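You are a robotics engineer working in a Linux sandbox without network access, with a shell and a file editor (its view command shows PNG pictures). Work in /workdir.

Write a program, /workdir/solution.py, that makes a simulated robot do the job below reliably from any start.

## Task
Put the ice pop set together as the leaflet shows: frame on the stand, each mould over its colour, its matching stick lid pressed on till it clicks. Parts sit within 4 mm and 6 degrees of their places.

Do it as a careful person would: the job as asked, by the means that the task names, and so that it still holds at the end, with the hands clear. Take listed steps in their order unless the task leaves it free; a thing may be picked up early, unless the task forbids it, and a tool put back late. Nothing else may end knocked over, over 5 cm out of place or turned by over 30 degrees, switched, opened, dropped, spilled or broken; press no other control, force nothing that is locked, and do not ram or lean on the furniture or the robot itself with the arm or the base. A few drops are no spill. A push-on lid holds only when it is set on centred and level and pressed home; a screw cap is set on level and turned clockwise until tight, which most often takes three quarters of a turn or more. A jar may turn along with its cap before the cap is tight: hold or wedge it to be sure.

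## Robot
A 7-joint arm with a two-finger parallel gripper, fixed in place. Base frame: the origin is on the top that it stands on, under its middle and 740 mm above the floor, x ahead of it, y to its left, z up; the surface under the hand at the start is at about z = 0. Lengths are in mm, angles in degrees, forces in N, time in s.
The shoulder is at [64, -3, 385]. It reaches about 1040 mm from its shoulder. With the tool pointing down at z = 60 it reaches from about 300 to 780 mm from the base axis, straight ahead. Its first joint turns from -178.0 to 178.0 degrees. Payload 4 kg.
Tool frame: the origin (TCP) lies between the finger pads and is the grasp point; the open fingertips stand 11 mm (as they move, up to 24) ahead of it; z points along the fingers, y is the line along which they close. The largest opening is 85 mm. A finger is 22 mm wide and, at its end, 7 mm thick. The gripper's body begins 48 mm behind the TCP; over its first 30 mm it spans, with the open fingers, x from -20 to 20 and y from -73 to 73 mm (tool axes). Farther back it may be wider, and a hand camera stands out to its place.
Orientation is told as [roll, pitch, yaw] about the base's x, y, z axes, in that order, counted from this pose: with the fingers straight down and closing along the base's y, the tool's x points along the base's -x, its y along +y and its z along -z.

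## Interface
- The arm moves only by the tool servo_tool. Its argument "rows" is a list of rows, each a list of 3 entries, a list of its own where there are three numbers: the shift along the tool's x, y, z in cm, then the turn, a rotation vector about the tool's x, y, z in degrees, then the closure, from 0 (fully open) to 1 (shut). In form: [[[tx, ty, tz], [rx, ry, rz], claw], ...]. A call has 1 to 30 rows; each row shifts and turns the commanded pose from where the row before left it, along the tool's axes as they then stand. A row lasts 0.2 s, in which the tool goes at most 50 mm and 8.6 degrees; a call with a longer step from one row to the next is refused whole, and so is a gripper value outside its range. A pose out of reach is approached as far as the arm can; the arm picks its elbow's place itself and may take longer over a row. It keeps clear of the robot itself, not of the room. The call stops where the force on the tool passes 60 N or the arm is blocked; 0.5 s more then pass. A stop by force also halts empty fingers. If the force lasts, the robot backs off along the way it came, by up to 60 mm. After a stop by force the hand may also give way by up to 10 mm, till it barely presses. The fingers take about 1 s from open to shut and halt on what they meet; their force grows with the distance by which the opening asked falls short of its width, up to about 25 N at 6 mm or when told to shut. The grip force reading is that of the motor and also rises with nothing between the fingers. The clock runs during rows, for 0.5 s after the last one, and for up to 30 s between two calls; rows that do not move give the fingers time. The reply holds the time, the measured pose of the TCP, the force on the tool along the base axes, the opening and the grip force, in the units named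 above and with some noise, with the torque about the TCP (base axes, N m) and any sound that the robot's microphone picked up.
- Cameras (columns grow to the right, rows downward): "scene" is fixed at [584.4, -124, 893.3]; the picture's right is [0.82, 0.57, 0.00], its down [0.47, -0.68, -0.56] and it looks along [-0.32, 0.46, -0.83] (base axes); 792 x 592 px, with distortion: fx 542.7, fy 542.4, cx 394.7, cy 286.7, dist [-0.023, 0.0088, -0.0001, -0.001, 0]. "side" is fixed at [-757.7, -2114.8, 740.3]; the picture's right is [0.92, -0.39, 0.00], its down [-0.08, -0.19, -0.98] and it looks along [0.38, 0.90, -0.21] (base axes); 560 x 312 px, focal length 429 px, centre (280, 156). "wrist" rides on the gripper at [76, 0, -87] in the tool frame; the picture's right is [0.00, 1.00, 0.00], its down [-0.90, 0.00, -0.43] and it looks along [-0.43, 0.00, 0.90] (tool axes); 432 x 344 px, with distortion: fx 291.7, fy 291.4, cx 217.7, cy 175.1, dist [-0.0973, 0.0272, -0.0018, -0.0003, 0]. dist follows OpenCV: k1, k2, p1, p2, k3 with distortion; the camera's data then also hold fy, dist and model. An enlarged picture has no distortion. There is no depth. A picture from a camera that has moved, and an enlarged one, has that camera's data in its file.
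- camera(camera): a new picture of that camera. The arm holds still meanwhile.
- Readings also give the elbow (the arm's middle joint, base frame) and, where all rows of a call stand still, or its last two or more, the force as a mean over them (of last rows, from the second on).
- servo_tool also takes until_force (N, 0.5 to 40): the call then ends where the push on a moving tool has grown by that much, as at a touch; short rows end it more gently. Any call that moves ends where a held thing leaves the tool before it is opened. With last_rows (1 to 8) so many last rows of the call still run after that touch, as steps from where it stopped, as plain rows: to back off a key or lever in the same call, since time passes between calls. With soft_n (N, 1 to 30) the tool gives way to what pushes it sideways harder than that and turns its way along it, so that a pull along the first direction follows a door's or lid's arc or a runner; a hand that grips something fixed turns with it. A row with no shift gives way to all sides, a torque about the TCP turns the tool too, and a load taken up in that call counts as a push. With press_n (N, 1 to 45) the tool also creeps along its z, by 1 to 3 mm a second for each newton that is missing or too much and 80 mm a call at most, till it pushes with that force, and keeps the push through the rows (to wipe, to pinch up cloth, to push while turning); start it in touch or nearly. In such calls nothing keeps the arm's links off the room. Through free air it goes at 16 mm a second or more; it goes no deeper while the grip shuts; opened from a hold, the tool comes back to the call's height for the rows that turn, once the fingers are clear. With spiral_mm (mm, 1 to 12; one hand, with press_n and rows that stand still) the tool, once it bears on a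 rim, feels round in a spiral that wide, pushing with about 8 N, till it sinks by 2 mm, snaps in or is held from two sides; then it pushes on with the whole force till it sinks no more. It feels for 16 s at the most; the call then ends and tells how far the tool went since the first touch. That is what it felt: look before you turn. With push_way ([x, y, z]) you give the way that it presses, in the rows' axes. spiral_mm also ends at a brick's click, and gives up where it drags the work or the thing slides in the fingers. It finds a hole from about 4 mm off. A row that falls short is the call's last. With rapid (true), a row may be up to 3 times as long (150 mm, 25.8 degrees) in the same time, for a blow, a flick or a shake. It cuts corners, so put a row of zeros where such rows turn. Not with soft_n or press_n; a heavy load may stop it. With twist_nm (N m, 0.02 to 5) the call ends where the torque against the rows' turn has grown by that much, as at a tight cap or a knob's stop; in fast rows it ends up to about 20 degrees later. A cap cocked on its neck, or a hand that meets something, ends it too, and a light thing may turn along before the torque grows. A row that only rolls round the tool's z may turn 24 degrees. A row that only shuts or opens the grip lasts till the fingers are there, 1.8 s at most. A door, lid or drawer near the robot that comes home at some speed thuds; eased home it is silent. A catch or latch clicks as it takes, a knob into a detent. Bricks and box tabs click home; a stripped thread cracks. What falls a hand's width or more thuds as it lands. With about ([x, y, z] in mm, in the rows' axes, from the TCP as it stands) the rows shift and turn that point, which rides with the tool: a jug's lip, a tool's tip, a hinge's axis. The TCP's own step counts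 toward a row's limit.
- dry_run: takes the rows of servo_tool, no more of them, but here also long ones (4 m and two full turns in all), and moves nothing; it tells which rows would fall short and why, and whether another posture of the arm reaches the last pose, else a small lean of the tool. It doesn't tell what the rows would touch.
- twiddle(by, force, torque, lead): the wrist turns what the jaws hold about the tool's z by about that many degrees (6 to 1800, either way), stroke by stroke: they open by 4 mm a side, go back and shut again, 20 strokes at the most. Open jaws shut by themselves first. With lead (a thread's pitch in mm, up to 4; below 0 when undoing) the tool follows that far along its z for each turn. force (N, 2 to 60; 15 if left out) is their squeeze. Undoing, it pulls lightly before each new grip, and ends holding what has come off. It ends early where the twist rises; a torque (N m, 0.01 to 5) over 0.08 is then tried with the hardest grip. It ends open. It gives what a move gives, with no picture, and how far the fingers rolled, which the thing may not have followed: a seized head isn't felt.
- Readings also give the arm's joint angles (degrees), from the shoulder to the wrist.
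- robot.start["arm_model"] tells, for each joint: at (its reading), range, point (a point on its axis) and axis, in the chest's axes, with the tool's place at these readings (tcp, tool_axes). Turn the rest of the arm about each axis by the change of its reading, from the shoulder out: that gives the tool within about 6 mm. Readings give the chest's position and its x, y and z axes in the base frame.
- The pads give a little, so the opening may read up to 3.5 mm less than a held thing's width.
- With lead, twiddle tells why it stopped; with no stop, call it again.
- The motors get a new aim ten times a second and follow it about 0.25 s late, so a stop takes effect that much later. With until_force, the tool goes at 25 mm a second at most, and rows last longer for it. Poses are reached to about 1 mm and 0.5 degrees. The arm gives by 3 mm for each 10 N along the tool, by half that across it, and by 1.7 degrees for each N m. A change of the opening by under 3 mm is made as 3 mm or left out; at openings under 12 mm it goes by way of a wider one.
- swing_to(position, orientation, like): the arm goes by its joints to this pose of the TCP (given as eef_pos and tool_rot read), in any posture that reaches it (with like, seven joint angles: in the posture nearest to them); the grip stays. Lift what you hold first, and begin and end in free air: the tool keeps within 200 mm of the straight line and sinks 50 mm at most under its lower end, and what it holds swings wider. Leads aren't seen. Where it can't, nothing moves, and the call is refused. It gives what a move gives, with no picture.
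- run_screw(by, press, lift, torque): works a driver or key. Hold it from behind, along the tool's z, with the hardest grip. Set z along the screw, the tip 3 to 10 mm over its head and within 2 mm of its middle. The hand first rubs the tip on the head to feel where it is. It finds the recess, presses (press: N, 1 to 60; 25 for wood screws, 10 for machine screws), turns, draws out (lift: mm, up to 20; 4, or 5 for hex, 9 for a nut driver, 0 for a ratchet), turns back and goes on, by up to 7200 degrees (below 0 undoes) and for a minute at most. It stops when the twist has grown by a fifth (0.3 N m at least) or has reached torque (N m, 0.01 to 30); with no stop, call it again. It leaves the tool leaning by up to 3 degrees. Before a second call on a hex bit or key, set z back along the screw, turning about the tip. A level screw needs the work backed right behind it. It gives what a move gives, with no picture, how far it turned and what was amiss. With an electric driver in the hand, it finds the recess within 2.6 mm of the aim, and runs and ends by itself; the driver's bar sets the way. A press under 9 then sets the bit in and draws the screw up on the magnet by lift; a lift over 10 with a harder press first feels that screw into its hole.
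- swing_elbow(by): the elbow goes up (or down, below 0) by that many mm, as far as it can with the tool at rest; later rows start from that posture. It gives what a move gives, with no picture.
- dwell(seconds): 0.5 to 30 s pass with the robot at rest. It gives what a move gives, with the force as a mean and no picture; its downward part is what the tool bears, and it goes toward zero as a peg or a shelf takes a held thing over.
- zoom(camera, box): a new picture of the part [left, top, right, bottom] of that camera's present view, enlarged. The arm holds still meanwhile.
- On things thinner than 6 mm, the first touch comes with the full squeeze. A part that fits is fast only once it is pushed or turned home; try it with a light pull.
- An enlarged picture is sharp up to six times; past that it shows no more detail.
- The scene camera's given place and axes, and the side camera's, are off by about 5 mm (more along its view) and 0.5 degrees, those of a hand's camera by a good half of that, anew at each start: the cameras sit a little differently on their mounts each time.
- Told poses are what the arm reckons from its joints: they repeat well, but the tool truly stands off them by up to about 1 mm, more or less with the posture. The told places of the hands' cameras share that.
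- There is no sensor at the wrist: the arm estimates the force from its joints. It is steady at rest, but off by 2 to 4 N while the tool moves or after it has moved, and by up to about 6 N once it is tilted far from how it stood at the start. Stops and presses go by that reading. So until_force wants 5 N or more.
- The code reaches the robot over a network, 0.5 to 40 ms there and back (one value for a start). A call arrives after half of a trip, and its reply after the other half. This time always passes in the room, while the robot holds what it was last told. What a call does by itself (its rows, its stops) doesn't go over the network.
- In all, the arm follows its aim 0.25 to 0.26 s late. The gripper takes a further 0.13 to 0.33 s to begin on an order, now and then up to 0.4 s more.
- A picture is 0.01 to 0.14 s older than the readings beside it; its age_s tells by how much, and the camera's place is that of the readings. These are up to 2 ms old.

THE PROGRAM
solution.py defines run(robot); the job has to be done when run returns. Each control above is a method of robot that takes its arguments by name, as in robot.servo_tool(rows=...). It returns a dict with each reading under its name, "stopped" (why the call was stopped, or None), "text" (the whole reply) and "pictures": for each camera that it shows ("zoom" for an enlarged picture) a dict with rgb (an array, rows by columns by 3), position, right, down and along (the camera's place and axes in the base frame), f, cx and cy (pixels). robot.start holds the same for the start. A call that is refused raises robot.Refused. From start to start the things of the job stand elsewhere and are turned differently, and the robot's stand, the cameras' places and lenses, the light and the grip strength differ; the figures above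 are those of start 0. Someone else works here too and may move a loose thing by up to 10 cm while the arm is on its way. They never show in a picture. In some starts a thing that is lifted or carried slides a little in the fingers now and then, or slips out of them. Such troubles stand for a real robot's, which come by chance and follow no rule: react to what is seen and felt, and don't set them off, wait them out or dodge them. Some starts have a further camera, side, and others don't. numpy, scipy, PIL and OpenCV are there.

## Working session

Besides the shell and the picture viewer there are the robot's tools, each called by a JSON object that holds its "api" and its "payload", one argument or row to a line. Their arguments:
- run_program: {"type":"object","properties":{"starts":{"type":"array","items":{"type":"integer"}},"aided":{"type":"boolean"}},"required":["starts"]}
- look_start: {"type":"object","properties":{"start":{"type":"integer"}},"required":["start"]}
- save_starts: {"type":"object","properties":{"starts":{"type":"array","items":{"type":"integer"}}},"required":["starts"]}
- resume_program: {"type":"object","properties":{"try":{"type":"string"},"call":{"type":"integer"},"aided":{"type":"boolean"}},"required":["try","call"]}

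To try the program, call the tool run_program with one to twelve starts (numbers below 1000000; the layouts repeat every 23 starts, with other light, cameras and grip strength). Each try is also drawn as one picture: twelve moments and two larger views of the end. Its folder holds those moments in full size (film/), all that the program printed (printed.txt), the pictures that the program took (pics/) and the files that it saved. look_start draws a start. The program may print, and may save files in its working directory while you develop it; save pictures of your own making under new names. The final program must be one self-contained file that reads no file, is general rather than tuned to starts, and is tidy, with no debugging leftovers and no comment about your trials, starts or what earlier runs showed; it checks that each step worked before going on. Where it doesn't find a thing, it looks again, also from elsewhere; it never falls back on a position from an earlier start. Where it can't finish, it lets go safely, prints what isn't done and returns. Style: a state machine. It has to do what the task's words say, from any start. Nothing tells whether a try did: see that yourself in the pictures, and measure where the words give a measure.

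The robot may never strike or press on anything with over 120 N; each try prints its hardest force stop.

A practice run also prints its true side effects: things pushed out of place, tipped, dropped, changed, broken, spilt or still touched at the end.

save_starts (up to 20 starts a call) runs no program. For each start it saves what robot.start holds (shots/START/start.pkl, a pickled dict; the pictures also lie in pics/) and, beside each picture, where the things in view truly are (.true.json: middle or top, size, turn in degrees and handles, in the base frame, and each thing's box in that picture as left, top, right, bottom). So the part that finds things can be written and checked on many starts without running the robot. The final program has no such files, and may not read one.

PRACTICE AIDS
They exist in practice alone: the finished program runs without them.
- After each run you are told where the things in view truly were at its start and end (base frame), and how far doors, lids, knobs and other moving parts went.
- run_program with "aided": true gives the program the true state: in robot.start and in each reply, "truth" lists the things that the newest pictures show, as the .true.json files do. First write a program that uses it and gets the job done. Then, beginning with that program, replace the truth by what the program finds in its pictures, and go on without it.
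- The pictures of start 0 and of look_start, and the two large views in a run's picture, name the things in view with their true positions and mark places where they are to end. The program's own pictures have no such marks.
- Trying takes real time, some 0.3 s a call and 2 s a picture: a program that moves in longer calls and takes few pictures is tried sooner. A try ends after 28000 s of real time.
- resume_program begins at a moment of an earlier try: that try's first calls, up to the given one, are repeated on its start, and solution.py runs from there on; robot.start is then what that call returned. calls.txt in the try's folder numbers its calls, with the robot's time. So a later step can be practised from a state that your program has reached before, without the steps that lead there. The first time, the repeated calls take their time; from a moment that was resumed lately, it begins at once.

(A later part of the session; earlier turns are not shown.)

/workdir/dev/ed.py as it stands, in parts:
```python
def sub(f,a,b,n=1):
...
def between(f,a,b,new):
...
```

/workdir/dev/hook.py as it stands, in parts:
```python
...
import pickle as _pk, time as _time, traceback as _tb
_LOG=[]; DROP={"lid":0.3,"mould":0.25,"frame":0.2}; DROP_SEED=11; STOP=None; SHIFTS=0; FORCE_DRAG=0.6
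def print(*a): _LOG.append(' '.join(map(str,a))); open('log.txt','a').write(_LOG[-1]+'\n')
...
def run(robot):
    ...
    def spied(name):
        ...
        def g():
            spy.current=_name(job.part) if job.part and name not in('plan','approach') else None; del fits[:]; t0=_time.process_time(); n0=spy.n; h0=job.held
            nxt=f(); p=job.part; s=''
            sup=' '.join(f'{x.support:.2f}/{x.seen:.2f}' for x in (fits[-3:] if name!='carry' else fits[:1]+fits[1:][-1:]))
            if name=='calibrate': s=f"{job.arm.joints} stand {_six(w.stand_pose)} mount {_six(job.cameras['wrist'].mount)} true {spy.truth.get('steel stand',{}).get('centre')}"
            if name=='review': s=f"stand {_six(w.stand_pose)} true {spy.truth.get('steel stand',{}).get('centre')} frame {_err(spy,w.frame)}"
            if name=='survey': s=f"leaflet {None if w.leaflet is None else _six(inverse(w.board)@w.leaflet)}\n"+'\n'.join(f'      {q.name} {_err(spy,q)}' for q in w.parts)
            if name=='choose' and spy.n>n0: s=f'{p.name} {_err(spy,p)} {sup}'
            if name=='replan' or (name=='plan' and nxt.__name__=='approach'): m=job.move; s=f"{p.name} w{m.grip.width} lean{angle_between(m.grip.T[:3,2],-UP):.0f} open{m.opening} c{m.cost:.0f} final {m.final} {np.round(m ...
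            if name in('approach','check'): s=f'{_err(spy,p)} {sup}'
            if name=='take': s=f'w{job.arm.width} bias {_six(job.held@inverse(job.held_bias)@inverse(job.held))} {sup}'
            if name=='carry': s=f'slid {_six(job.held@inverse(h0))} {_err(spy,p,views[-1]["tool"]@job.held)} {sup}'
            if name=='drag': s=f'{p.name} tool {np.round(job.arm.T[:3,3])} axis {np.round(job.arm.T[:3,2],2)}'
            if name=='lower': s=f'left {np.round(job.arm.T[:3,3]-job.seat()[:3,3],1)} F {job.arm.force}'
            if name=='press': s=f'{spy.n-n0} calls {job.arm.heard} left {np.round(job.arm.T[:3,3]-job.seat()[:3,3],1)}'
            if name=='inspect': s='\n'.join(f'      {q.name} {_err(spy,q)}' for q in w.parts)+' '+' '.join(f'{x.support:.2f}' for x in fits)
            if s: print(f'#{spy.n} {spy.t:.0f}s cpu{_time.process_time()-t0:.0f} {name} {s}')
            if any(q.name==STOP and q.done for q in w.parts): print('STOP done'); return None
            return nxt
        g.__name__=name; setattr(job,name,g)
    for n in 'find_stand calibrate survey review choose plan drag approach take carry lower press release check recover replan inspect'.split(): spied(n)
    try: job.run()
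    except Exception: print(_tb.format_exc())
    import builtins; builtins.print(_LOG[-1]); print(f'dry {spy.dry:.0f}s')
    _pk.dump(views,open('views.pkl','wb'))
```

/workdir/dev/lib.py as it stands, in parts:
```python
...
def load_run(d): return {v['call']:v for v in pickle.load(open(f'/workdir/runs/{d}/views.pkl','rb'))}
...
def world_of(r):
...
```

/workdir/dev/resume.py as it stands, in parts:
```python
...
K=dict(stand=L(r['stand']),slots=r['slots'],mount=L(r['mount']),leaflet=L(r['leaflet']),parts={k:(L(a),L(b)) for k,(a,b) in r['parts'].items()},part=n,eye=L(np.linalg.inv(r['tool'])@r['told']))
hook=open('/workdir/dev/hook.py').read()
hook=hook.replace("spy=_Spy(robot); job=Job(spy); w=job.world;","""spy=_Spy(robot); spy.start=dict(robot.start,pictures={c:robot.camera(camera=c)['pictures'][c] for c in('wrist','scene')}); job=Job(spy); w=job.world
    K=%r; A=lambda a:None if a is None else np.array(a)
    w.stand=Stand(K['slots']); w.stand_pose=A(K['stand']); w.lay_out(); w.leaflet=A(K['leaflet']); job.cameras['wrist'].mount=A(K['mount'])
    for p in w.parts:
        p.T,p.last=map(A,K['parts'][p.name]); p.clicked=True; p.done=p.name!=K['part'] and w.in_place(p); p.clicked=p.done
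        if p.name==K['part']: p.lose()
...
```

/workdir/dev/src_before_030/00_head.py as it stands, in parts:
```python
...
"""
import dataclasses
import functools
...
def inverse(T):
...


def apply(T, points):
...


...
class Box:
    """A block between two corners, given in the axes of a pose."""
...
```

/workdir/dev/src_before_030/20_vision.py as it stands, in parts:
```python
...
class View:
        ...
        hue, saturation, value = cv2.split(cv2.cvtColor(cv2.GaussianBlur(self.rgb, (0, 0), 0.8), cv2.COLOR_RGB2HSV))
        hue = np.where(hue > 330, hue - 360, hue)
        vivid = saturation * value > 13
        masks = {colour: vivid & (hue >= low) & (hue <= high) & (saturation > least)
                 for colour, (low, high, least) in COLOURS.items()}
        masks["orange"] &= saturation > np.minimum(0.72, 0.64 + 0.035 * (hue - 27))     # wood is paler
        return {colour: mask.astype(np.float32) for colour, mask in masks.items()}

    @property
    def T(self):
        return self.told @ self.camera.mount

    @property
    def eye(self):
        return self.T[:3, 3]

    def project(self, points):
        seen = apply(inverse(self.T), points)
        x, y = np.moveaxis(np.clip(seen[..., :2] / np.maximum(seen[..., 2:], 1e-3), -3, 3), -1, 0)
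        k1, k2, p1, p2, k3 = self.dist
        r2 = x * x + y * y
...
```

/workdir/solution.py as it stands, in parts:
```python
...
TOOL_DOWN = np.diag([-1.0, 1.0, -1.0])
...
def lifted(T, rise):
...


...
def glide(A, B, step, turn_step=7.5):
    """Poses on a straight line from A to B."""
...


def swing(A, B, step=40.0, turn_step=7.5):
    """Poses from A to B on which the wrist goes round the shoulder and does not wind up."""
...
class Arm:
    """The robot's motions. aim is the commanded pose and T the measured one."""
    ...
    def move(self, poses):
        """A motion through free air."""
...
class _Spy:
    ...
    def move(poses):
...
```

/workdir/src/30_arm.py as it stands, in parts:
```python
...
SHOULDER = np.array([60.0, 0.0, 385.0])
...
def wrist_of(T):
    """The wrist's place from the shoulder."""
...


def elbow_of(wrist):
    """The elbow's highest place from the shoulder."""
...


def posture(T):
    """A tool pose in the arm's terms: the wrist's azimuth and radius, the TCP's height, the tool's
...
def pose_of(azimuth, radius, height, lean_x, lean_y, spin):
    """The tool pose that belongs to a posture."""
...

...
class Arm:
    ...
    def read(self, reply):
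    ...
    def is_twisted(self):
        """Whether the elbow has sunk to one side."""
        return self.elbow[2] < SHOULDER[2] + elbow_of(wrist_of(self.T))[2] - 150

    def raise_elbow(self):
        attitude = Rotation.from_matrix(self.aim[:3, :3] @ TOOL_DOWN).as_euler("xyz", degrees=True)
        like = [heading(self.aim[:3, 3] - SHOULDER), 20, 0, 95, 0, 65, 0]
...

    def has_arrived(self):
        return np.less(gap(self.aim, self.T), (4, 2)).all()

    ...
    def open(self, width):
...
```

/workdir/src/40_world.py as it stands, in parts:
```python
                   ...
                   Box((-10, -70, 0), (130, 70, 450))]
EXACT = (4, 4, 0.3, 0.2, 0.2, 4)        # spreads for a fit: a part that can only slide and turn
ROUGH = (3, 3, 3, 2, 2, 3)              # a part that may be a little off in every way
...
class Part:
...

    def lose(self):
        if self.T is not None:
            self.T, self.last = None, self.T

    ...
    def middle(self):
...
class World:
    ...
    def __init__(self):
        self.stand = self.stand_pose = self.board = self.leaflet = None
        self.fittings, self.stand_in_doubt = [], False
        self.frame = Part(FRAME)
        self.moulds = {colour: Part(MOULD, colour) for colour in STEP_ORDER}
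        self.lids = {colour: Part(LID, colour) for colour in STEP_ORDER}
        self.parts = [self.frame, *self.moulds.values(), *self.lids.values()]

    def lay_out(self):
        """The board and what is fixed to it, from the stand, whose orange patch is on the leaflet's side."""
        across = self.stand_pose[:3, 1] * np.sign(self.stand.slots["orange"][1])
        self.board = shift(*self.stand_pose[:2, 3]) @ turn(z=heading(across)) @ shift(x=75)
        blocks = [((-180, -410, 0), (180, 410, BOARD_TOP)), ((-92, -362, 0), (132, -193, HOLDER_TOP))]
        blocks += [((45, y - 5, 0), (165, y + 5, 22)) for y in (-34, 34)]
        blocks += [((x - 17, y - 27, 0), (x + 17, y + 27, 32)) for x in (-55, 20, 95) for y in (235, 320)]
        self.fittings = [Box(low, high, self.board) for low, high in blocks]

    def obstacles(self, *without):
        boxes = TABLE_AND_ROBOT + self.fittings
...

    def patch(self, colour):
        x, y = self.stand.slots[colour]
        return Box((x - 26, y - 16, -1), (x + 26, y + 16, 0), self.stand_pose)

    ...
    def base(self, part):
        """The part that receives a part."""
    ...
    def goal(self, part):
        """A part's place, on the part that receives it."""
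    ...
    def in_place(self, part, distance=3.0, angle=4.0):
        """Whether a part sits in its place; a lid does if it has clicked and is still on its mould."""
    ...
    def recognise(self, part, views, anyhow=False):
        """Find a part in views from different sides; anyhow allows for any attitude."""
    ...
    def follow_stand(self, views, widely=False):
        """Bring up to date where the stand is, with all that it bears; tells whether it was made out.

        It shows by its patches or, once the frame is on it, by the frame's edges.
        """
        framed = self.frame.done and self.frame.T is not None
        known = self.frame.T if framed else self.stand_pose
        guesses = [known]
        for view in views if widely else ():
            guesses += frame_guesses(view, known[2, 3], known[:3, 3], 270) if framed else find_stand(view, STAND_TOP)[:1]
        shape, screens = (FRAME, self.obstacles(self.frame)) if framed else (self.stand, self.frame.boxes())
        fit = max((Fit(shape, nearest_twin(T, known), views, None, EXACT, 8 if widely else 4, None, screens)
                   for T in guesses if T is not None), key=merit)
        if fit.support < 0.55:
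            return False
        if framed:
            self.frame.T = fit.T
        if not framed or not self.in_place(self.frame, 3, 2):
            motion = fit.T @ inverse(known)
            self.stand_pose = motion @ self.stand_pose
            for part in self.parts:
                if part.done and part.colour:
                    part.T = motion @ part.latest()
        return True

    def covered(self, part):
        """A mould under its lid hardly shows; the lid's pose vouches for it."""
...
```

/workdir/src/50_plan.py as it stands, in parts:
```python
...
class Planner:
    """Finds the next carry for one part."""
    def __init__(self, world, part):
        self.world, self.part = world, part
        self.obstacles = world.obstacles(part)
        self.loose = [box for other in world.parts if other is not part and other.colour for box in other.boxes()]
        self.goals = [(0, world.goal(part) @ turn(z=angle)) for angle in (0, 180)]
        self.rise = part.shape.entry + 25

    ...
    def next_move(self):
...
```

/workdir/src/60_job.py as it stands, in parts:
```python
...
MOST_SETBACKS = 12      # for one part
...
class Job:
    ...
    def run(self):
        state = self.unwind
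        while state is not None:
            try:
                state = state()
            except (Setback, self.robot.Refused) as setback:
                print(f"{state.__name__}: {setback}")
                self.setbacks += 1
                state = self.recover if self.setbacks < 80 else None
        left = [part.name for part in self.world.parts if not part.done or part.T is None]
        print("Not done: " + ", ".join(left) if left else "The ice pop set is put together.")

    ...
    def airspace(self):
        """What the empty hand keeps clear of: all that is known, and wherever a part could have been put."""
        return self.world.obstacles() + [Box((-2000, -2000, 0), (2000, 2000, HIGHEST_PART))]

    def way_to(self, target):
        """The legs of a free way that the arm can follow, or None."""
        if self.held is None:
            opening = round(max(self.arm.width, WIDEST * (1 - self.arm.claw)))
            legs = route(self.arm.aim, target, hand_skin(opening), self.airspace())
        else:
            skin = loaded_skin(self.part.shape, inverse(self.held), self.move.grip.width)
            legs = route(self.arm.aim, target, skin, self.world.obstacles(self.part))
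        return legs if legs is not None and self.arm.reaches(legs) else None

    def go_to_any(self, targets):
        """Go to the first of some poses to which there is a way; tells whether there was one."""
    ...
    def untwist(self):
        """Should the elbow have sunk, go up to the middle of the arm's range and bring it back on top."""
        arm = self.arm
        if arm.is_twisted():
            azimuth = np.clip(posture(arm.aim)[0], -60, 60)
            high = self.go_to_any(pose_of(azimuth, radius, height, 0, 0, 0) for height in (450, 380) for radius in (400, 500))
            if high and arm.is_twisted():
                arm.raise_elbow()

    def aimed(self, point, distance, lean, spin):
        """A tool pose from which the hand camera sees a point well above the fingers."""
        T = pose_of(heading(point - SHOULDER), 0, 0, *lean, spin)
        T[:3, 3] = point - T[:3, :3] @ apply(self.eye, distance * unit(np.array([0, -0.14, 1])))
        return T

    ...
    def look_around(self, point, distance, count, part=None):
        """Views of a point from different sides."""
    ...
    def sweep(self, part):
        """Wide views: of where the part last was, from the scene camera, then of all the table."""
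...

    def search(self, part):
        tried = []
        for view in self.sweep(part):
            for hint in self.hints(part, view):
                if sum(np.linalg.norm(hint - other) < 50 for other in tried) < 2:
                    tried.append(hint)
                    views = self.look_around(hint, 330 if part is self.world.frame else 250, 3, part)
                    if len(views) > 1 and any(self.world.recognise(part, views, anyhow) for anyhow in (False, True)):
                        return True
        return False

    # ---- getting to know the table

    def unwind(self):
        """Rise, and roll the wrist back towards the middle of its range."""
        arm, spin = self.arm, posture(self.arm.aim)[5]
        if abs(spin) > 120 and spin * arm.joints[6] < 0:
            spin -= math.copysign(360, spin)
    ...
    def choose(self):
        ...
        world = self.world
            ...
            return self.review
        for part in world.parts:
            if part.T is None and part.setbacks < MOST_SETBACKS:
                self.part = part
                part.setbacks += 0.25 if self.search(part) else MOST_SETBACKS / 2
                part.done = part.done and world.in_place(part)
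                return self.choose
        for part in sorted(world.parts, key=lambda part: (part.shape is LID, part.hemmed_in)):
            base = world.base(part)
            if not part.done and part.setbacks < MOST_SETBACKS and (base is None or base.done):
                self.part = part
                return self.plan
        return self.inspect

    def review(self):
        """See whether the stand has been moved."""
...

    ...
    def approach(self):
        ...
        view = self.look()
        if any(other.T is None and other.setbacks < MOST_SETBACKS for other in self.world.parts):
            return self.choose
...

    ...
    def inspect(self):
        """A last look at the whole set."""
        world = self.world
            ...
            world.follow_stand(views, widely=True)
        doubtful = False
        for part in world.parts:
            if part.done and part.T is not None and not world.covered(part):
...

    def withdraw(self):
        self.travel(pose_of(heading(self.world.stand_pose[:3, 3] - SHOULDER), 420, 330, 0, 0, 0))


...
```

View /workdir/dev/g.png

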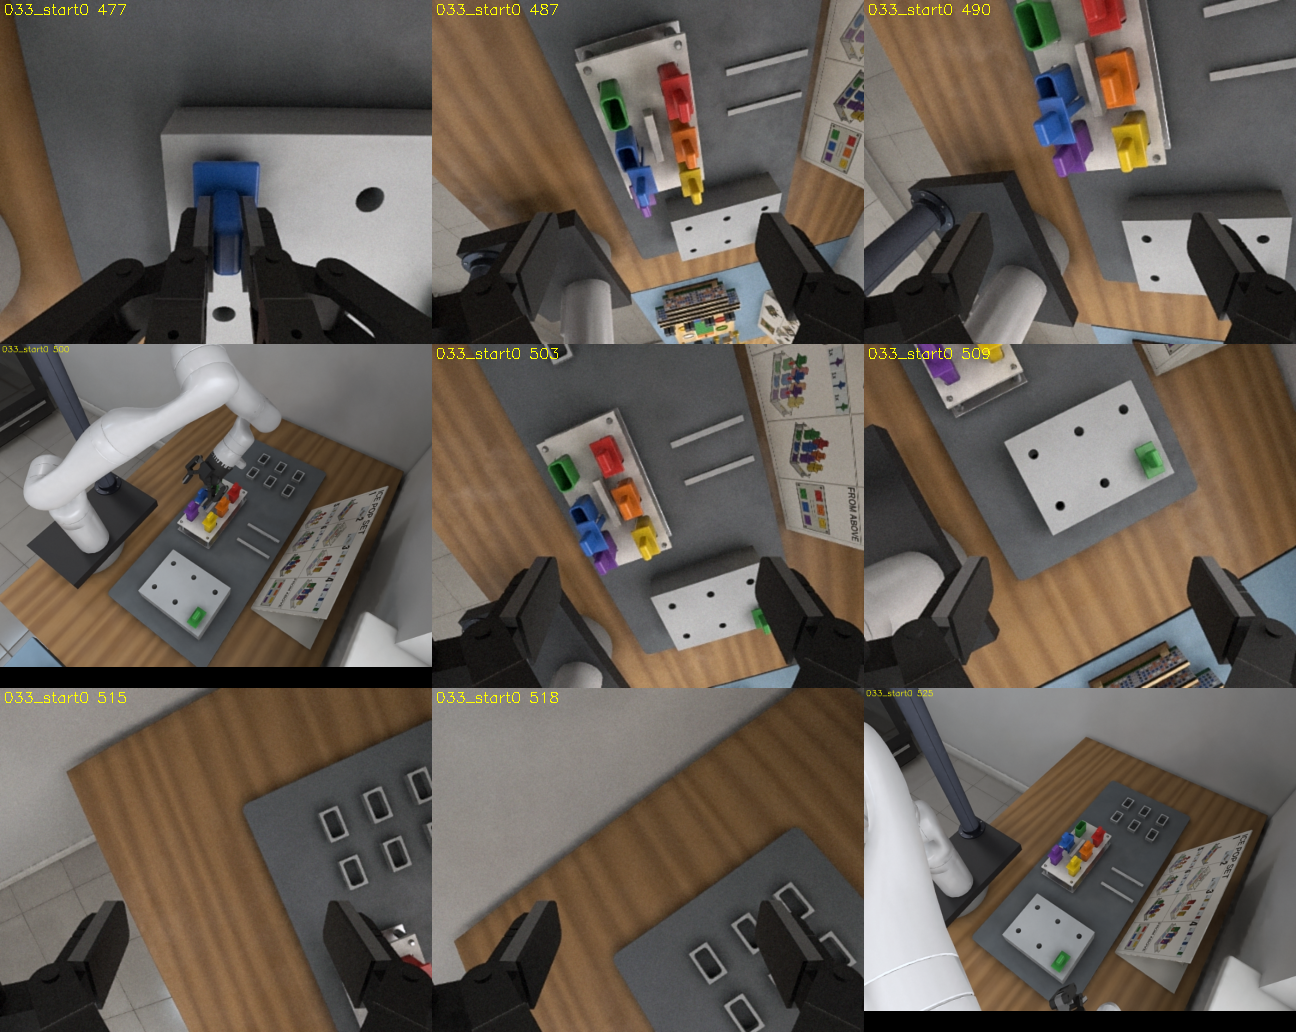

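```bash
cd /workdir; grep -h "SWING" runs/*/log.txt | cut -c1-120 | head -20; grep -c SWING runs/*/log.txt | grep -v ":0"; cat dev/ed.py; ls dev; grep -h "calibrate" runs/028*/log.txt | cut -c1-90
```

```text
def sub(f,a,b,n=1):
    import glob
    f=glob.glob(f'/workdir/src/{f}*')[0] if f[0].isdigit() else f
    s=open(f).read(); assert s.count(a)>=1,(f,a); open(f,'w').write(s.replace(a,b) if n==0 else s.replace(a,b,n))
def between(f,a,b,new):
    import glob
    f=glob.glob(f'/workdir/src/{f}*')[0] if f[0].isdigit() else f
    s=open(f).read(); i=s.index(a); j=s.index(b,i) if b else len(s); open(f,'w').write(s[:i]+new+s[j:])
base.py
build.sh
cam.py
col.py
drops.sh
ed.py
g.png
g1.png
g2.png
geo.py
gg.py
grid.py
grip_a.png
grip_b.png
h.png
hook.py
hooked_016.py
lib.py
m0.png
m1.png
m2.png
m3.png
mc.py
mc2.py
mc_a.txt
mc_b.txt
mont.py
odd.py
open0.png
open100.png
open30.png
open55.png
rect.py
resume.py
run_tour.py
see.py
src_before_013
src_before_027
src_before_030
t1.py
t10.py
t11.py
t12.py
t13.py
t14.py
t2.py
t20.py
t21.py
t22.py
t3.py
t4.py
t5.py
t6.py
t7.py
t8.py
t9.py
tt.py
whole.py
#13 11s cpu0 calibrate [104.8, 52.9, 37.9, 81.3, -4.8, 69.2, -23.1] stand [274.8 370.4  21
#13 11s cpu0 calibrate [106.0, 49.1, 37.9, 90.2, -4.0, 64.7, -25.4] stand [275.3 319.5  22
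#13 15s cpu0 calibrate [80.2, 38.5, 7.9, 103.9, 17.4, 60.4, -50.7] stand [275.2 220.1  22.
#13 12s cpu0 calibrate [110.1, 50.4, 34.3, 85.1, -1.9, 67.1, -26.1] stand [224.8 370.2  22
#13 18s cpu0 calibrate [81.3, 38.0, 5.2, 105.0, 19.3, 60.4, -53.3] stand [274.8 220.1  22.
#13 13s cpu0 calibrate [93.4, 44.8, 16.0, 90.7, 12.3, 65.3, -40.4] stand [275.5 320.5  21.
#13 12s cpu0 calibrate [104.6, 44.5, 42.8, 104.7, -6.3, 58.3, -25.9] stand [275.2 220.5  2
#13 12s cpu0 calibrate [66.1, 60.6, 47.1, 69.2, -14.2, 76.5, -15.5] stand [ 491.6  172.9  
#16 17s cpu0 calibrate [80.4, 49.4, -8.5, 79.7, 28.6, 74.7, -50.2] stand [274.7 369.9  21.
#16 16s cpu0 calibrate [80.3, 38.5, 5.9, 104.1, 18.9, 60.5, -52.5] stand [274.4 219.6  22.
#16 18s cpu0 calibrate [94.6, 45.6, 19.6, 89.9, 9.5, 64.9, -37.6] stand [274.6 320.2  22.1
#13 13s cpu0 calibrate [90.0, 44.0, 12.9, 91.9, 14.3, 64.9, -42.7] stand [274.9 320.4  22.
```

```bash
cd /workdir; cp -r src dev/src_before_034; cat > /tmp/e.py <<'E'
exec(open('/workdir/dev/ed.py').read())
sub('30','''        """Whether the elbow has sunk to one side."""
        return self.elbow[2] < SHOULDER[2] + elbow_of(wrist_of(self.T))[2] - 150

    def raise_elbow(self):
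''','''        """Whether the elbow has sunk to one side, or the shoulder or the wrist has turned over."""
        sunk = self.elbow[2] < SHOULDER[2] + elbow_of(wrist_of(self.T))[2] - 150
        return sunk or self.joints[1] < -45 or max(abs(self.joints[2]), abs(self.joints[4])) > 115

    def straighten(self):
        """Take up the plain posture, with the tool where it is."""
''')
sub('60','''        """Should the elbow have sunk, go up to the middle of the arm's range and bring it back on top."""''','''        """Should the arm be twisted, go up to the middle of its range and straighten it there."""''')
between('60','''            azimuth = np.clip(posture(arm.aim)[0], -60, 60)''','''    def aimed(''','''            azimuth = np.clip(posture(arm.aim)[0], -60, 60)
            places = itertools.product((400, 500), (0, -35, 35))
            if self.go_to_any(pose_of(azimuth + aside, radius, 440, 0, 0, 0) for radius, aside in places):
                if arm.is_twisted():
                    arm.straighten()

''')
# walls
sub('40','''        self.fittings, self.stand_in_doubt = [], False''','''        self.fittings, self.walls, self.stand_in_doubt = [], [], False''')
sub('40','''        self.fittings = [Box(low, high, self.board) for low, high in blocks]
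''','''        self.fittings = [Box(low, high, self.board) for low, high in blocks]
        self.walls = [Box(low, high, self.board) for low, high in WALLS]
''')
sub('40','''EXACT = (''','''# in the board's axes: the wall behind the leaflet, its window sill, and the wall beyond the moulds
WALLS = [((455, -1500, 0), (900, 1500, 1500)), ((390, -1500, 285), (900, -60, 340)),
         ((-1500, 630, 0), (900, 1100, 1500))]
EXACT = (''')
sub('40','''    def patch(self, colour):''','''    def hazards(self, *without):
        """All that the hand has to keep clear of."""
        return self.obstacles(*without) + self.walls

    def patch(self, colour):''')
sub('60','''return self.world.obstacles() + [Box((-2000''','''return self.world.hazards() + [Box((-2000''')
sub('60','''skin, self.world.obstacles(self.part))''','''skin, self.world.hazards(self.part))''')
sub('50','''self.obstacles = world.obstacles(part)''','''self.obstacles = world.hazards(part)''')
# lost parts
sub('40','''    def lose(self):''','''    @property
    def placed(self):
        return self.done and self.T is not None

    def lose(self):''')
sub('40','''        framed = self.frame.done and self.frame.T is not None''','''        framed = self.frame.placed''')
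sub('60','''if not part.done or part.T is None]''','''if not part.placed]''')
between('60','''        for part in world.parts:
            if part.T is None and part.setbacks < MOST_SETBACKS:''','''        for part in sorted(world.parts''','''        if lost := self.lost():
            self.part = min(lost, key=lambda part: (part.done, part.setbacks))
            return self.find
''')
sub('60','''(base is None or base.done):''','''(base is None or base.placed):''')
sub('60','''    def review(self):''','''    def find(self):
        """Look for a lost part: in its place if it had been put there, then wherever a view suggests it."""
        part, tried = self.part, []
        hints = (hint for view in self.sweep(part) for hint in self.hints(part, view))
        for hint in itertools.chain([part.middle()] if part.done else [], hints):
            if sum(np.linalg.norm(hint - other) < 50 for other in tried) < 2:
                tried.append(hint)
                views = self.look_around(hint, 330 if part is self.world.frame else 250, 3, part)
                if len(views) > 1 and any(self.world.recognise(part, views, anyhow) for anyhow in (False, True)):
                    part.done = part.done and self.world.in_place(part)
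                    break
        part.setbacks += MOST_SETBACKS / 2 if part.T is None else 0.25
        return self.choose

    def review(self):''')
between('60','''    def search(self, part):''','''    # ---- getting to know''','''    def lost(self):
        return [part for part in self.world.parts if part.T is None and part.setbacks < MOST_SETBACKS]

''')
sub('60','''        if any(other.T is None and other.setbacks < MOST_SETBACKS for other in self.world.parts):''','''        if self.lost():''')
between('60','''        doubtful = False
''','''    def withdraw''','''        for part in world.parts:
            if part.placed and not world.covered(part):
                fit = world.fit(part, part.T, views, ROUGH, 4)
                if fit.support > 0.45:
                    part.T = fit.T
                if fit.support <= 0.45 or not world.in_place(part, 4, 6):
                    part.lose()
        left = [part for part in world.parts if not part.placed]
        for part in left:
            part.setbacks = min(part.setbacks, MOST_SETBACKS - 4)
            part.lose()
        return self.choose if left and self.inspections < 3 else self.withdraw

''')
sub('60','''"""A last look at the whole set."""''','''"""A last look at the whole set; what is not in its place gets another try."""''')
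sub('/workdir/dev/hook.py',"if name=='choose' and spy.n>n0:","if name=='find':")
sub('/workdir/dev/hook.py',"review choose plan","review choose find plan")
sub('/workdir/dev/hook.py','DROP={"lid":0.3,"mould":0.25,"frame":0.2}; DROP_SEED=11; STOP=None; SHIFTS=0; FORCE_DRAG=0.6','DROP={}; DROP_SEED=11; STOP=None; SHIFTS=0; FORCE_DRAG=0')
E
python /tmp/e.py; cat dev/resume.py dev/build.sh dev/odd.py; sed -n 1,40p dev/t10.py; sed -n 720,730p runs/033_start1/calls.txt;  sed -n 478,490p runs/033_start0/calls.txt
```

```text
# usage: resume.py RUNDIR call part  -> builds solution.py that goes on from that view's knowledge
import pickle,sys,glob,numpy as np
d,c,n=sys.argv[1],int(sys.argv[2]),sys.argv[3].replace('_',' ')
r=[v for v in pickle.load(open(f'/workdir/runs/{d}/views.pkl','rb')) if v['call']<=c][-1]
L=lambda a:None if a is None else np.asarray(a).tolist()
K=dict(stand=L(r['stand']),slots=r['slots'],mount=L(r['mount']),leaflet=L(r['leaflet']),parts={k:(L(a),L(b)) for k,(a,b) in r['parts'].items()},part=n,eye=L(np.linalg.inv(r['tool'])@r['told']))
hook=open('/workdir/dev/hook.py').read()
hook=hook.replace("spy=_Spy(robot); job=Job(spy); w=job.world;","""spy=_Spy(robot); spy.start=dict(robot.start,pictures={c:robot.camera(camera=c)['pictures'][c] for c in('wrist','scene')}); job=Job(spy); w=job.world
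    K=%r; A=lambda a:None if a is None else np.array(a)
    w.stand=Stand(K['slots']); w.stand_pose=A(K['stand']); w.lay_out(); w.leaflet=A(K['leaflet']); job.cameras['wrist'].mount=A(K['mount'])
    for p in w.parts:
        p.T,p.last=map(A,K['parts'][p.name]); p.clicked=True; p.done=p.name!=K['part'] and w.in_place(p); p.clicked=p.done
        if p.name==K['part']: p.lose()
    job.eye=A(K['eye']); globals()['STOP']=K['part']
    job.unwind=lambda: job.choose
   """%K)
open('/workdir/solution.py','w').write(''.join(open(f).read() for f in sorted(glob.glob('/workdir/src/*.py')))+hook)
#!/bin/sh
cd /workdir
if [ "$1" = final ]; then cat src/*.py > solution.py; else cat src/*.py dev/hook.py > solution.py; fi
python -c "import solution" && wc -l solution.py
import sys,glob,re,os
for d in sorted(sum((glob.glob(f'/workdir/runs/{a}*') for a in sys.argv[1:]),[])):
    f=d+'/log.txt' if os.path.exists(d+'/log.txt') else d+'/printed.txt'
    L=open(f).read().split('\n'); print('==',os.path.basename(d))
    sv=False
    for l in L:
        l=re.sub(r' +',' ',l).replace('[ ','[')
        if ' inspect ' in l: sv=True
        if sv and l.startswith(' ') and '#' not in l and 'lost' not in l: continue
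        m=re.search(r'ERR \[([^\]]*)\] (\S+)',l); bad=False
        if m: bad=max(abs(float(x)) for x in m.group(1).split())>2.5 or abs(float(m.group(2)))>3
        m=re.search(r'slid \[([^\]]*)\]',l)
        if m: bad|=max(abs(float(x)) for x in m.group(1).split())>1.5
        m=re.search(r'(approach|check|take) .* (\d\.\d\d)/\d\.\d\d$',l)
        if m: bad|=float(m.group(2))<0.68
        routine=re.match(r'#\d+ \d+s cpu\d+ (approach|check|take|carry|lower|press|survey|inspect|calibrate)',l) or (' plan ' in l and 'final True' in l) or (l.startswith(' ') and 'lost' not in l and '!' not in l and 'gone' not in l) or "'snap'" in l or not l
        if 'leaflet None' in l: bad=True
        if bad or not routine: print(l[:190])
# end decision of moulds in survey views: support and merit of right vs flipped
exec(open('/workdir/dev/lib.py').read())
import os
from multiprocessing import Pool
def one(d):
    R=load_run(d); calls=sorted(R); first=next(c for c in calls if R[c]['part']); r=R[first]; w,P=world_of(r)
    views=[revive(R[c]) for c in calls if c<first][-8:]; out=[]
    for p in w.moulds.values():
        if p.T is None: continue
        a,b=[w.fit(p,g,views,LOOSE,4) for g in (p.T,p.T@shift(z=85)@turn(x=180))]
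        out.append((round(a.support-b.support,2),round(a.support,2),round(merit(a)/merit(b),2),d,p.name,round(p.T[2,2],1)))
    return out
if __name__=='__main__':
    ds=[os.path.basename(x) for a in sys.argv[1:] for x in sorted(glob.glob(f'/workdir/runs/{a}*'))]
    ds=[d for d in ds if d!='010_start13']
    res=sorted(sum(Pool(2).map(one,ds),[]))
    for r in res[:10]+[r for r in res if r[5]<.5]: print(*r)
720 863.2 s servo_tool
721 863.4 s dry_run
722 864.7 s servo_tool
723 864.7 s camera
724 864.8 s dry_run
725 867.1 s servo_tool
726 867.1 s camera
727 868.3 s dry_run
728 871.6 s servo_tool
729 871.7 s dry_run
730 874.6 s servo_tool
478 543.2 s servo_tool
479 544.3 s servo_tool
480 545.6 s servo_tool
481 546.8 s servo_tool
482 546.9 s dry_run
483 548.8 s servo_tool
484 548.9 s camera
485 548.9 s dry_run
486 551.6 s servo_tool
487 551.6 s camera
488 552.6 s dry_run
489 554.5 s servo_tool
490 554.5 s camera
```

```bash
cd /workdir; cat > dev/t23.py <<'E'
exec(open('/workdir/dev/lib.py').read())
import os,re
from multiprocessing import Pool
def one(d):
    R=load_run(d); calls=sorted(R); first=next(c for c in calls if R[c]['part']); r=R[first]; w,P=world_of(r); out=[]
    w.frame.T=w.goal(w.frame); w.frame.done=True; walls=w.walls
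    for p in w.moulds.values():
        if p.T is None: out.append(f'{p.name} lost'); continue
        res=[]
        for ww in ([],walls):
            w.walls=ww; m=Planner(w,p).next_move(); res.append(m and round(m.cost))
        if res[0]!=res[1] or not res[0] or res[0]>60: out.append(f'{p.name} {np.round(apply(inverse(w.board),p.middle()))} {res}')
        p.T=w.goal(p); p.done=True
    return d,out
if __name__=='__main__':
    by={}
    for x in sorted(glob.glob('/workdir/runs/0[23]*/views.pkl')):
        d=x.split('/')[-2]
        if d[:3] not in('030','031'): by[int(d.split('start')[1])%23]=d
    print(sorted(by))
    for d,o in Pool(2).imap(one,[by[k] for k in sorted(by)]): print(d,o,flush=True)
E
time python dev/t23.py
```

```text
[0, 1, 2, 3, 4, 5, 6, 7, 8, 9, 10, 11, 12, 13, 14, 15, 16, 17, 18, 19, 20, 21, 22]
033_start0 ['green mould [ 97. 468.  11.] [205, 205]']
033_start1 ['red mould [244. 327.  11.] [197, 197]']
028_start4004 []
032_start3 []
028_start4006 []
028_start4007 []
033_start6 ['blue mould [248. 345.  11.] [264, 264]']
033_start7 []
032_start8 ['red mould [ 48. 471.  11.] [205, 205]', 'blue mould [-26. 471.  21.] [99, 99]']
033_start9 ['yellow mould [259. 222.  11.] [195, 195]', 'blue mould [ 73. 471.  11.] [204, 204]']
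033_start10 ['blue mould [244. 326.  11.] [230, 230]', 'green mould [ 79. 469.  11.] [219, 219]']
029_start11 []
029_start12 []
029_start13 []
029_start14 []
029_start15 ['green mould [154. 391.  56.] [63, 63]']
029_start16 []
029_start17 []
029_start18 ['green mould [234. 301.  11.] [210, 210]']
029_start19 ['yellow mould [-14. 467.  11.] [176, 176]']
029_start20 []
033_start21 ['red mould [ 95. 477.  11.] [207, 207]']
033_start22 []
real	2m15.983s
user	4m13.810s
sys	0m1.046s
```

```bash
cd /workdir; python dev/resume.py 033_start1 726 green_lid && python -c "import solution"
```

```text
(no output)
```

{"api": "resume_program", "payload": {
  "try": "033_start1",
  "call": 725,
  "aided": true
}}

```text
start 1: the program ran to its end; ended at 969 s after 87 calls; force stops 1, the hardest at 60 N; side effects: none; picture: runs/034_start1/film.png
truly, at the start (base frame, mm): white frame middle [455.0, 220.0, 34.0], turned -90.0 degrees; red pop mould middle [592.0, 547.0, 11.0], turned 100.0 degrees; orange pop mould middle [277.0, 380.0, 57.0], turned 122.0 degrees; yellow pop mould middle [521.0, 481.0, 57.0], turned 66.0 degrees; green pop mould middle [369.0, 611.0, 57.0], turned -172.0 degrees; blue pop mould middle [339.0, 499.0, 57.0], turned 120.0 degrees; purple pop mould middle [256.0, 600.0, 57.0], turned 110.0 degrees; red stick lid middle [295.0, -100.0, 66.0], turned -90.0 degrees; orange stick lid middle [445.0, -15.0, 66.0], turned -90.0 degrees; yellow stick lid middle [370.0, -15.0, 66.0], turned -90.0 degrees; green stick lid middle [445.0, -100.0, 66.0], turned -90.0 degrees; blue stick lid middle [295.0, -15.0, 66.0], turned -90.0 degrees; purple stick lid middle [370.0, -100.0, 66.0], turned -90.0 degrees; grey prep board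 middle [350.0, 220.0, 36.0], turned -90.0 degrees; leaflet middle [665.0, 276.0, 133.0], turned -90.0 degrees; steel stand middle [275.0, 220.0, 43.0], turned -90.0 degrees
truly, at the end (base frame, mm): white frame middle [275.0, 221.0, 72.0], turned -90.0 degrees; red pop mould middle [311.0, 287.0, 65.0], turned 90.0 degrees; orange pop mould middle [311.0, 220.0, 65.0], turned 90.0 degrees; yellow pop mould middle [312.0, 152.0, 65.0], turned 89.0 degrees; green pop mould middle [238.0, 288.0, 65.0], turned -91.0 degrees; blue pop mould middle [240.0, 222.0, 65.0], turned -90.0 degrees; purple pop mould middle [240.0, 153.0, 65.0], turned 90.0 degrees; red stick lid middle [311.0, 287.0, 94.0], turned 90.0 degrees; orange stick lid middle [311.0, 220.0, 94.0], turned 90.0 degrees; yellow stick lid middle [312.0, 152.0, 94.0], turned 90.0 degrees; green stick lid middle [238.0, 288.0, 94.0], turned -90.0 degrees; blue stick lid middle [240.0, 222.0, 94.0], turned -91.0 degrees; purple stick lid middle [240.0, 153.0, 94.0], turned -90.0 degrees; steel stand middle [275.0, 220.0, 43.0], turned -90.0 degrees; grey prep board middle [350.0, 220.0, 36.0], turned -90.0 degrees; leaflet middle [665.0, 276.0, 133.0], turned -90.0 degrees
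The ice pop set is put together.
```

```bash
cd /workdir; ls runs | tail -3; cut -c1-200 runs/034_start1/log.txt | grep -v "! *{'stops so far" | head -50
```

```text
033_start7
033_start9
034_start1
shift at set()
      #0 ! twisted [-61.9, 94.7, -137.1, 130.5, -129.4, -88.2, 165.4] [242.9, -378.1, 355.1]
      #2 ! twisted [-76.4, 47.1, -102.1, 84.4, -132.8, -103.0, 132.0] [118.9, -298.0, 675.9]
find: it found no way there; nothing moved
      #3 ! twisted [-76.4, 47.1, -102.1, 84.4, -132.8, -103.0, 132.0] [118.9, -298.0, 675.9]
      #5 ! twisted [-76.6, 47.1, -102.3, 84.8, -132.9, -102.7, 131.8] [117.8, -299.1, 676.2]
review: it found no way there; nothing moved
      #6 ! twisted [-76.6, 47.1, -102.3, 84.8, -132.9, -102.7, 131.8] [117.8, -299.1, 676.2]
      #8 ! twisted [-76.5, 47.1, -102.3, 84.7, -132.9, -102.9, 131.9] [118.1, -298.1, 676.0]
review: it found no way there; nothing moved
      #9 ! twisted [-76.5, 47.1, -102.3, 84.7, -132.9, -102.9, 131.9] [118.1, -298.1, 676.0]
      #11 ! twisted [-76.5, 47.0, -102.3, 84.7, -132.9, -102.9, 131.9] [118.1, -298.1, 676.0]
review: it found no way there; nothing moved
      #12 ! twisted [-76.5, 47.0, -102.3, 84.7, -132.9, -102.9, 131.9] [118.1, -298.1, 676.0]
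      #14 ! twisted [-76.5, 47.0, -102.3, 84.7, -132.9, -102.9, 131.9] [118.1, -298.1, 676.0]
review: it found no way there; nothing moved
      #15 ! twisted [-76.5, 47.0, -102.3, 84.7, -132.9, -102.9, 131.9] [118.1, -298.1, 676.0]
      #17 ! twisted [-76.7, 47.2, -102.6, 84.8, -132.9, -102.7, 132.1] [116.9, -299.0, 674.9]
review: it found no way there; nothing moved
      #18 ! twisted [-76.7, 47.2, -102.6, 84.8, -132.9, -102.7, 132.1] [116.9, -299.0, 674.9]
      #20 ! twisted [-76.7, 47.2, -102.6, 84.8, -132.9, -102.7, 132.1] [116.9, -299.0, 674.9]
review: it found no way there; nothing moved
      #21 ! twisted [-76.7, 47.2, -102.6, 84.8, -132.9, -102.7, 132.1] [116.9, -299.0, 674.9]
      #23 ! twisted [-76.8, 47.2, -102.6, 84.9, -132.9, -102.7, 132.2] [117.1, -299.9, 675.0]
      #24 ! SWING [-31.3, 12.4, -1.5, 86.1, 0.4, 81.5, 0.0]
#30 904s cpu1 review stand [274.8 220.   21.9   0.    0.1 -89.9] true [275.0, 220.0, 43.0] frame [275.1 221.3  72.4] y89.9 t0.1 ERR [0.1 0.3 0.4] -0.1 tilt 0
#42 914s cpu1 find green lid [517.5 240.6  39. ] y-81.7 t108.6 ERR [ 0.5  0.6 -1. ] 0.3 tilt 108 0.09/1.00 0.03/0.95 0.00/0.00
#43 914s cpu3 plan green lid w26 lean75 open62 c114 final False [239. 288. 115.]
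#47 923s cpu0 approach [517.3 240.4  39. ] y-81.8 t108.6 ERR [ 0.3  0.4 -1. ] 0.2 tilt 108 0.92/1.00
#51 927s cpu0 take w25.9 bias [ 0.5  0.2 -0.2  0.  -0.7 -0.1] 0.94/0.85
#57 939s cpu3 carry slid [-1.  -0.1  1.6 -0.   1.   0. ] [239.8 287.8 174.3] y29.7 t0.9 ERR [ 0.8 -1.2  0.3] -0.3 tilt 1 0.70/0.85 0.30/1.00
#58 943s cpu0 lower left [ 0.6 -0.4  0.7] F [-1.3  1.6  0.7]
#61 945s cpu0 check [239.5 287.5 100.6] y29.4 t0.2 ERR [ 0.5 -1.5 -0.4] -0.6 tilt 0 0.81/0.56
#62 945s cpu0 plan green lid w12 lean0 open34 c13 final True [239. 288. 107.]
#67 951s cpu0 approach [238.9 289.3 100.6] y30.1 t0.3 ERR [-0.1  0.3 -0.4] 0.1 tilt 0 0.78/0.71
#71 956s cpu0 take w11.9 bias [0. 0. 0. 0. 0. 0.] 0.66/0.19
#77 961s cpu0 carry slid [-0.3  0.   0.3 -0.   0.4  0. ] [239.2 288.1 165.7] y89.6 t0.6 ERR [ 0.2  0.1 -0.3] -0.4 tilt 1 0.75/0.34
#78 964s cpu0 lower left [-0.3  0.1  1.6] F [0.6 0.3 1.9]
      #81 !  {'heard': 'snap'} [238.9, 287.9, 136.2] [1.9, -1.4, 15.4] 11.9
#82 967s cpu0 press 4 calls snap left [-0.9 -0.8  0.6]
#85 969s cpu0 check [237.9 287.2  92.9] y89.3 t0.0 ERR [-0.1 -0.8 -1.1] -0.7 tilt 0 0.77/0.81
STOP done
The ice pop set is put together.
dry 4s
```

```bash
cd /workdir; cat src/*.py > solution.py; cat >> solution.py <<'E'

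import time
def run(robot):
    np.set_printoptions(suppress=True,precision=0,linewidth=200)
    arm=Arm(robot); out=open('log.txt','a')
    def say(*a): print(*a,file=out,flush=True)
    def sw(T,like):
        att=Rotation.from_matrix(T[:3,:3]@TOOL_DOWN).as_euler("xyz",degrees=True); t=time.time()
        try: arm.read(robot.swing_to(position=T[:3,3].tolist(),orientation=att.tolist(),like=like)); arm.aim=arm.T; return True
        except robot.Refused as e: sw.why=str(e); return False
        finally: sw.t=time.time()-t
    az=float(np.clip(posture(arm.aim)[0],-60,60)); say(posture(arm.aim))
    H=pose_of(az,400,440,0,0,0)
    arm.move(glide(arm.aim,lifted(arm.aim,440-arm.aim[2,3]),40)); arm.move(swing(arm.aim,H)); flipped=list(arm.joints); say(flipped)
    cands=[(0,300,470,0,-65),(0,300,400,0,-50),(0,400,340,0,0),(40,400,340,0,0),(60,400,440,0,0),(40,300,470,0,-65),(0,300,550,0,-75),(0,520,340,0,0),(0,280,340,0,0),(60,300,400,0,-50)]
    for da,r,h,lx,ly in cands*2:
        T=pose_of(az+da,r,h,lx,ly,0); like=[az+da,10,0,95,0,65+ly,0]
        for k in range(4):
            if sw(T,like): break
        else: say((da,r,h,lx,ly),'refused',sw.why,round(sw.t,1)); continue
        say((da,r,h,lx,ly),'OK try',k,np.array(arm.joints),np.round(T[:3,3]),round(sw.t,1),arm.reply['t'],arm.reply['stopped'])
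        for k in range(40):
            if sw(H,flipped): break
            if k==3: arm.move(swing(arm.aim,pose_of(az,300,470,0,-65,0)))
        else: say('no way back'); return
        say('   back',k,np.array(arm.joints))
E
python -c "import solution"
```

```text
(no output)
```

{"api": "resume_program", "payload": {
  "try": "033_start1",
  "call": 725,
  "aided": true
}}

```text
start 1: the program ran to its end; ended at 1299 s after 49 calls; force stops 0; side effects: none; picture: runs/035_start1/film.png
truly, at the start (base frame, mm): white frame middle [455.0, 220.0, 34.0], turned -90.0 degrees; red pop mould middle [592.0, 547.0, 11.0], turned 100.0 degrees; orange pop mould middle [277.0, 380.0, 57.0], turned 122.0 degrees; yellow pop mould middle [521.0, 481.0, 57.0], turned 66.0 degrees; green pop mould middle [369.0, 611.0, 57.0], turned -172.0 degrees; blue pop mould middle [339.0, 499.0, 57.0], turned 120.0 degrees; purple pop mould middle [256.0, 600.0, 57.0], turned 110.0 degrees; red stick lid middle [295.0, -100.0, 66.0], turned -90.0 degrees; orange stick lid middle [445.0, -15.0, 66.0], turned -90.0 degrees; yellow stick lid middle [370.0, -15.0, 66.0], turned -90.0 degrees; green stick lid middle [445.0, -100.0, 66.0], turned -90.0 degrees; blue stick lid middle [295.0, -15.0, 66.0], turned -90.0 degrees; purple stick lid middle [370.0, -100.0, 66.0], turned -90.0 degrees; grey prep board middle [350.0, 220.0, 36.0], turned -90.0 degrees; leaflet middle [665.0, 276.0, 133.0], turned -90.0 degrees; steel stand middle [275.0, 220.0, 43.0], turned -90.0 degrees
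truly, at the end (base frame, mm): white frame middle [275.0, 221.0, 72.0], turned -90.0 degrees; red pop mould middle [311.0, 287.0, 65.0], turned 90.0 degrees; orange pop mould middle [311.0, 220.0, 65.0], turned 90.0 degrees; yellow pop mould middle [312.0, 152.0, 65.0], turned 89.0 degrees; green pop mould middle [239.0, 288.0, 65.0], turned -90.0 degrees; blue pop mould middle [240.0, 222.0, 65.0], turned -90.0 degrees; purple pop mould middle [240.0, 153.0, 65.0], turned 90.0 degrees; red stick lid middle [311.0, 287.0, 94.0], turned 90.0 degrees; orange stick lid middle [311.0, 220.0, 94.0], turned 90.0 degrees; yellow stick lid middle [312.0, 152.0, 94.0], turned 90.0 degrees; green stick lid middle [517.0, 240.0, 40.0], turned 98.0 degrees; blue stick lid middle [240.0, 222.0, 94.0], turned -91.0 degrees; purple stick lid middle [240.0, 153.0, 94.0], turned -90.0 degrees
```

```bash
cd /workdir; cat runs/035*/log.txt
```

```text
[-30. 271. 313.  34.  20.  96.]
[-77.1, 45.8, -100.5, 84.6, -134.2, -101.5, 133.4]
(0, 300, 470, 0, -65) OK try 0 [-52.   9. -25. 121. -15. -15.  17.] [ 561. -293.  470.] 4.0 878.8 None
   back 0 [ -78.   45. -100.   85. -135. -101.  134.]
(0, 300, 400, 0, -50) OK try 0 [-32.   8.  -1. 122. -14.   0.  14.] [ 524. -271.  400.] 4.4 894.2 None
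   back 0 [ -78.   45. -101.   85. -134. -101.  133.]
(0, 400, 340, 0, 0) OK try 0 [-29.  16.   1. 100.  -0.  64.   1.] [ 405. -202.  340.] 9.1 918.4 None
   back 0 [ -78.   45. -100.   85. -134. -101.  133.]
(40, 400, 340, 0, 0) OK try 0 [ 10.  16.   0. 100.  -0.  64.   1.] [454.  67. 340.] 6.0 939.3 None
   back 0 [ -78.   45. -100.   85. -135. -101.  134.]
(60, 400, 440, 0, 0) OK try 0 [28. 12. -1. 86. -0. 81.  0.] [407. 198. 440.] 12.5 972.4 None
   back 0 [ -78.   46. -101.   85. -134. -101.  134.]
(40, 300, 470, 0, -65) OK try 0 [ -8.   9. -20. 122. -12. -16.  13.] [632.  98. 470.] 4.2 994.4 None
   back 0 [ -77.   46. -101.   85. -134. -102.  133.]
(0, 300, 550, 0, -75) OK try 0 [-45.   6. -16. 118.  -5. -19.   6.] [ 577. -302.  550.] 4.2 1009.5 None
   back 0 [ -78.   46. -101.   85. -134. -101.  133.]
(0, 520, 340, 0, 0) OK try 0 [-28.  31.   5.  76.  -3.  73.   2.] [ 509. -262.  340.] 7.2 1029.1 None
   back 0 [ -77.   45. -100.   85. -134. -101.  134.]
(0, 280, 340, 0, 0) OK try 0 [-48.   2. -18. 118.   0.  60.  -0.] [ 302. -141.  340.] 5.8 1050.8 None
   back 0 [ -77.   46. -100.   85. -134. -101.  134.]
(60, 300, 400, 0, -50) OK try 0 [ 26.   8.  -4. 122. -15.   0.  15.] [526. 266. 400.] 4.7 1070.9 None
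   back 0 [ -77.   46. -101.   85. -134. -101.  133.]
(0, 300, 470, 0, -65) OK try 0 [-52.   9. -25. 121. -15. -15.  17.] [ 561. -293.  470.] 4.1 1086.8 None
   back 0 [ -78.   45. -100.   85. -135. -101.  134.]
(0, 300, 400, 0, -50) OK try 0 [-32.   8.  -2. 122. -17.   0.  18.] [ 524. -271.  400.] 5.1 1103.4 None
   back 0 [ -78.   45. -100.   85. -134. -101.  133.]
(0, 400, 340, 0, 0) OK try 1 [-30.  16.   1. 100.  -0.  64.   0.] [ 405. -202.  340.] 9.4 1127.5 None
   back 0 [ -78.   45. -100.   85. -134. -101.  134.]
(40, 400, 340, 0, 0) OK try 0 [ 10.  16.   0. 100.  -0.  64.   1.] [454.  67. 340.] 5.9 1153.0 None
   back 2 [ -77.   46. -101.   85. -134. -101.  133.]
(60, 400, 440, 0, 0) OK try 2 [28. 12. -2. 86.  0. 82. -0.] [407. 198. 440.] 12.5 1190.2 None
   back 2 [ -77.   46. -101.   85. -134. -102.  133.]
(40, 300, 470, 0, -65) OK try 0 [ -5.   9. -17. 121. -10. -15.  11.] [632.  98. 470.] 4.6 1210.2 None
   back 0 [ -78.   46. -101.   85. -134. -101.  134.]
(0, 300, 550, 0, -75) OK try 0 [-45.   6. -15. 118.  -4. -19.   4.] [ 577. -302.  550.] 5.3 1226.5 None
   back 0 [ -77.   46. -101.   85. -134. -101.  133.]
(0, 520, 340, 0, 0) OK try 0 [-26.  31.   7.  76.  -4.  72.   3.] [ 509. -262.  340.] 6.9 1244.5 None
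   back 0 [ -77.   46. -100.   85. -134. -101.  133.]
(0, 280, 340, 0, 0) OK try 0 [-56.   2. -26. 118.   1.  60.  -1.] [ 302. -141.  340.] 7.0 1269.4 None
   back 0 [ -78.   45. -100.   85. -135. -101.  134.]
(60, 300, 400, 0, -50) OK try 0 [ 27.   8.  -2. 122. -19.   0.  20.] [526. 266. 400.] 5.8 1292.2 None
   back 0 [ -77.   45. -100.   84. -135. -101.  134.]
```

```bash
cd /workdir; cat > /tmp/e.py <<'E'
exec(open('/workdir/dev/ed.py').read())
between('30','''    def straighten(self):''','''    def has_arrived''','''    def straighten(self):
        """High over the table, take up the plain posture; the wrist turns back best with the tool along the forearm."""
        high, azimuth = self.aim, posture(self.aim)[0]
        for lean in (-50, -55, -45, -60):
            T = pose_of(azimuth, 300, 400, 0, lean, 0)
            attitude = Rotation.from_matrix(T[:3, :3] @ TOOL_DOWN).as_euler("xyz", degrees=True)
            with contextlib.suppress(self.robot.Refused):
                self.read(self.robot.swing_to(position=T[:3, 3].tolist(), orientation=attitude.tolist(),
                                              like=[azimuth, 10, 0, 120, 0, 5, 0]))
                self.aim = self.T
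                break
        self.move(swing(self.aim, high))

''')
sub('00','import dataclasses','import contextlib\nimport dataclasses')
E
python /tmp/e.py; python dev/resume.py 033_start1 726 green_lid && python -c "import solution"
```

```text
(no output)
```

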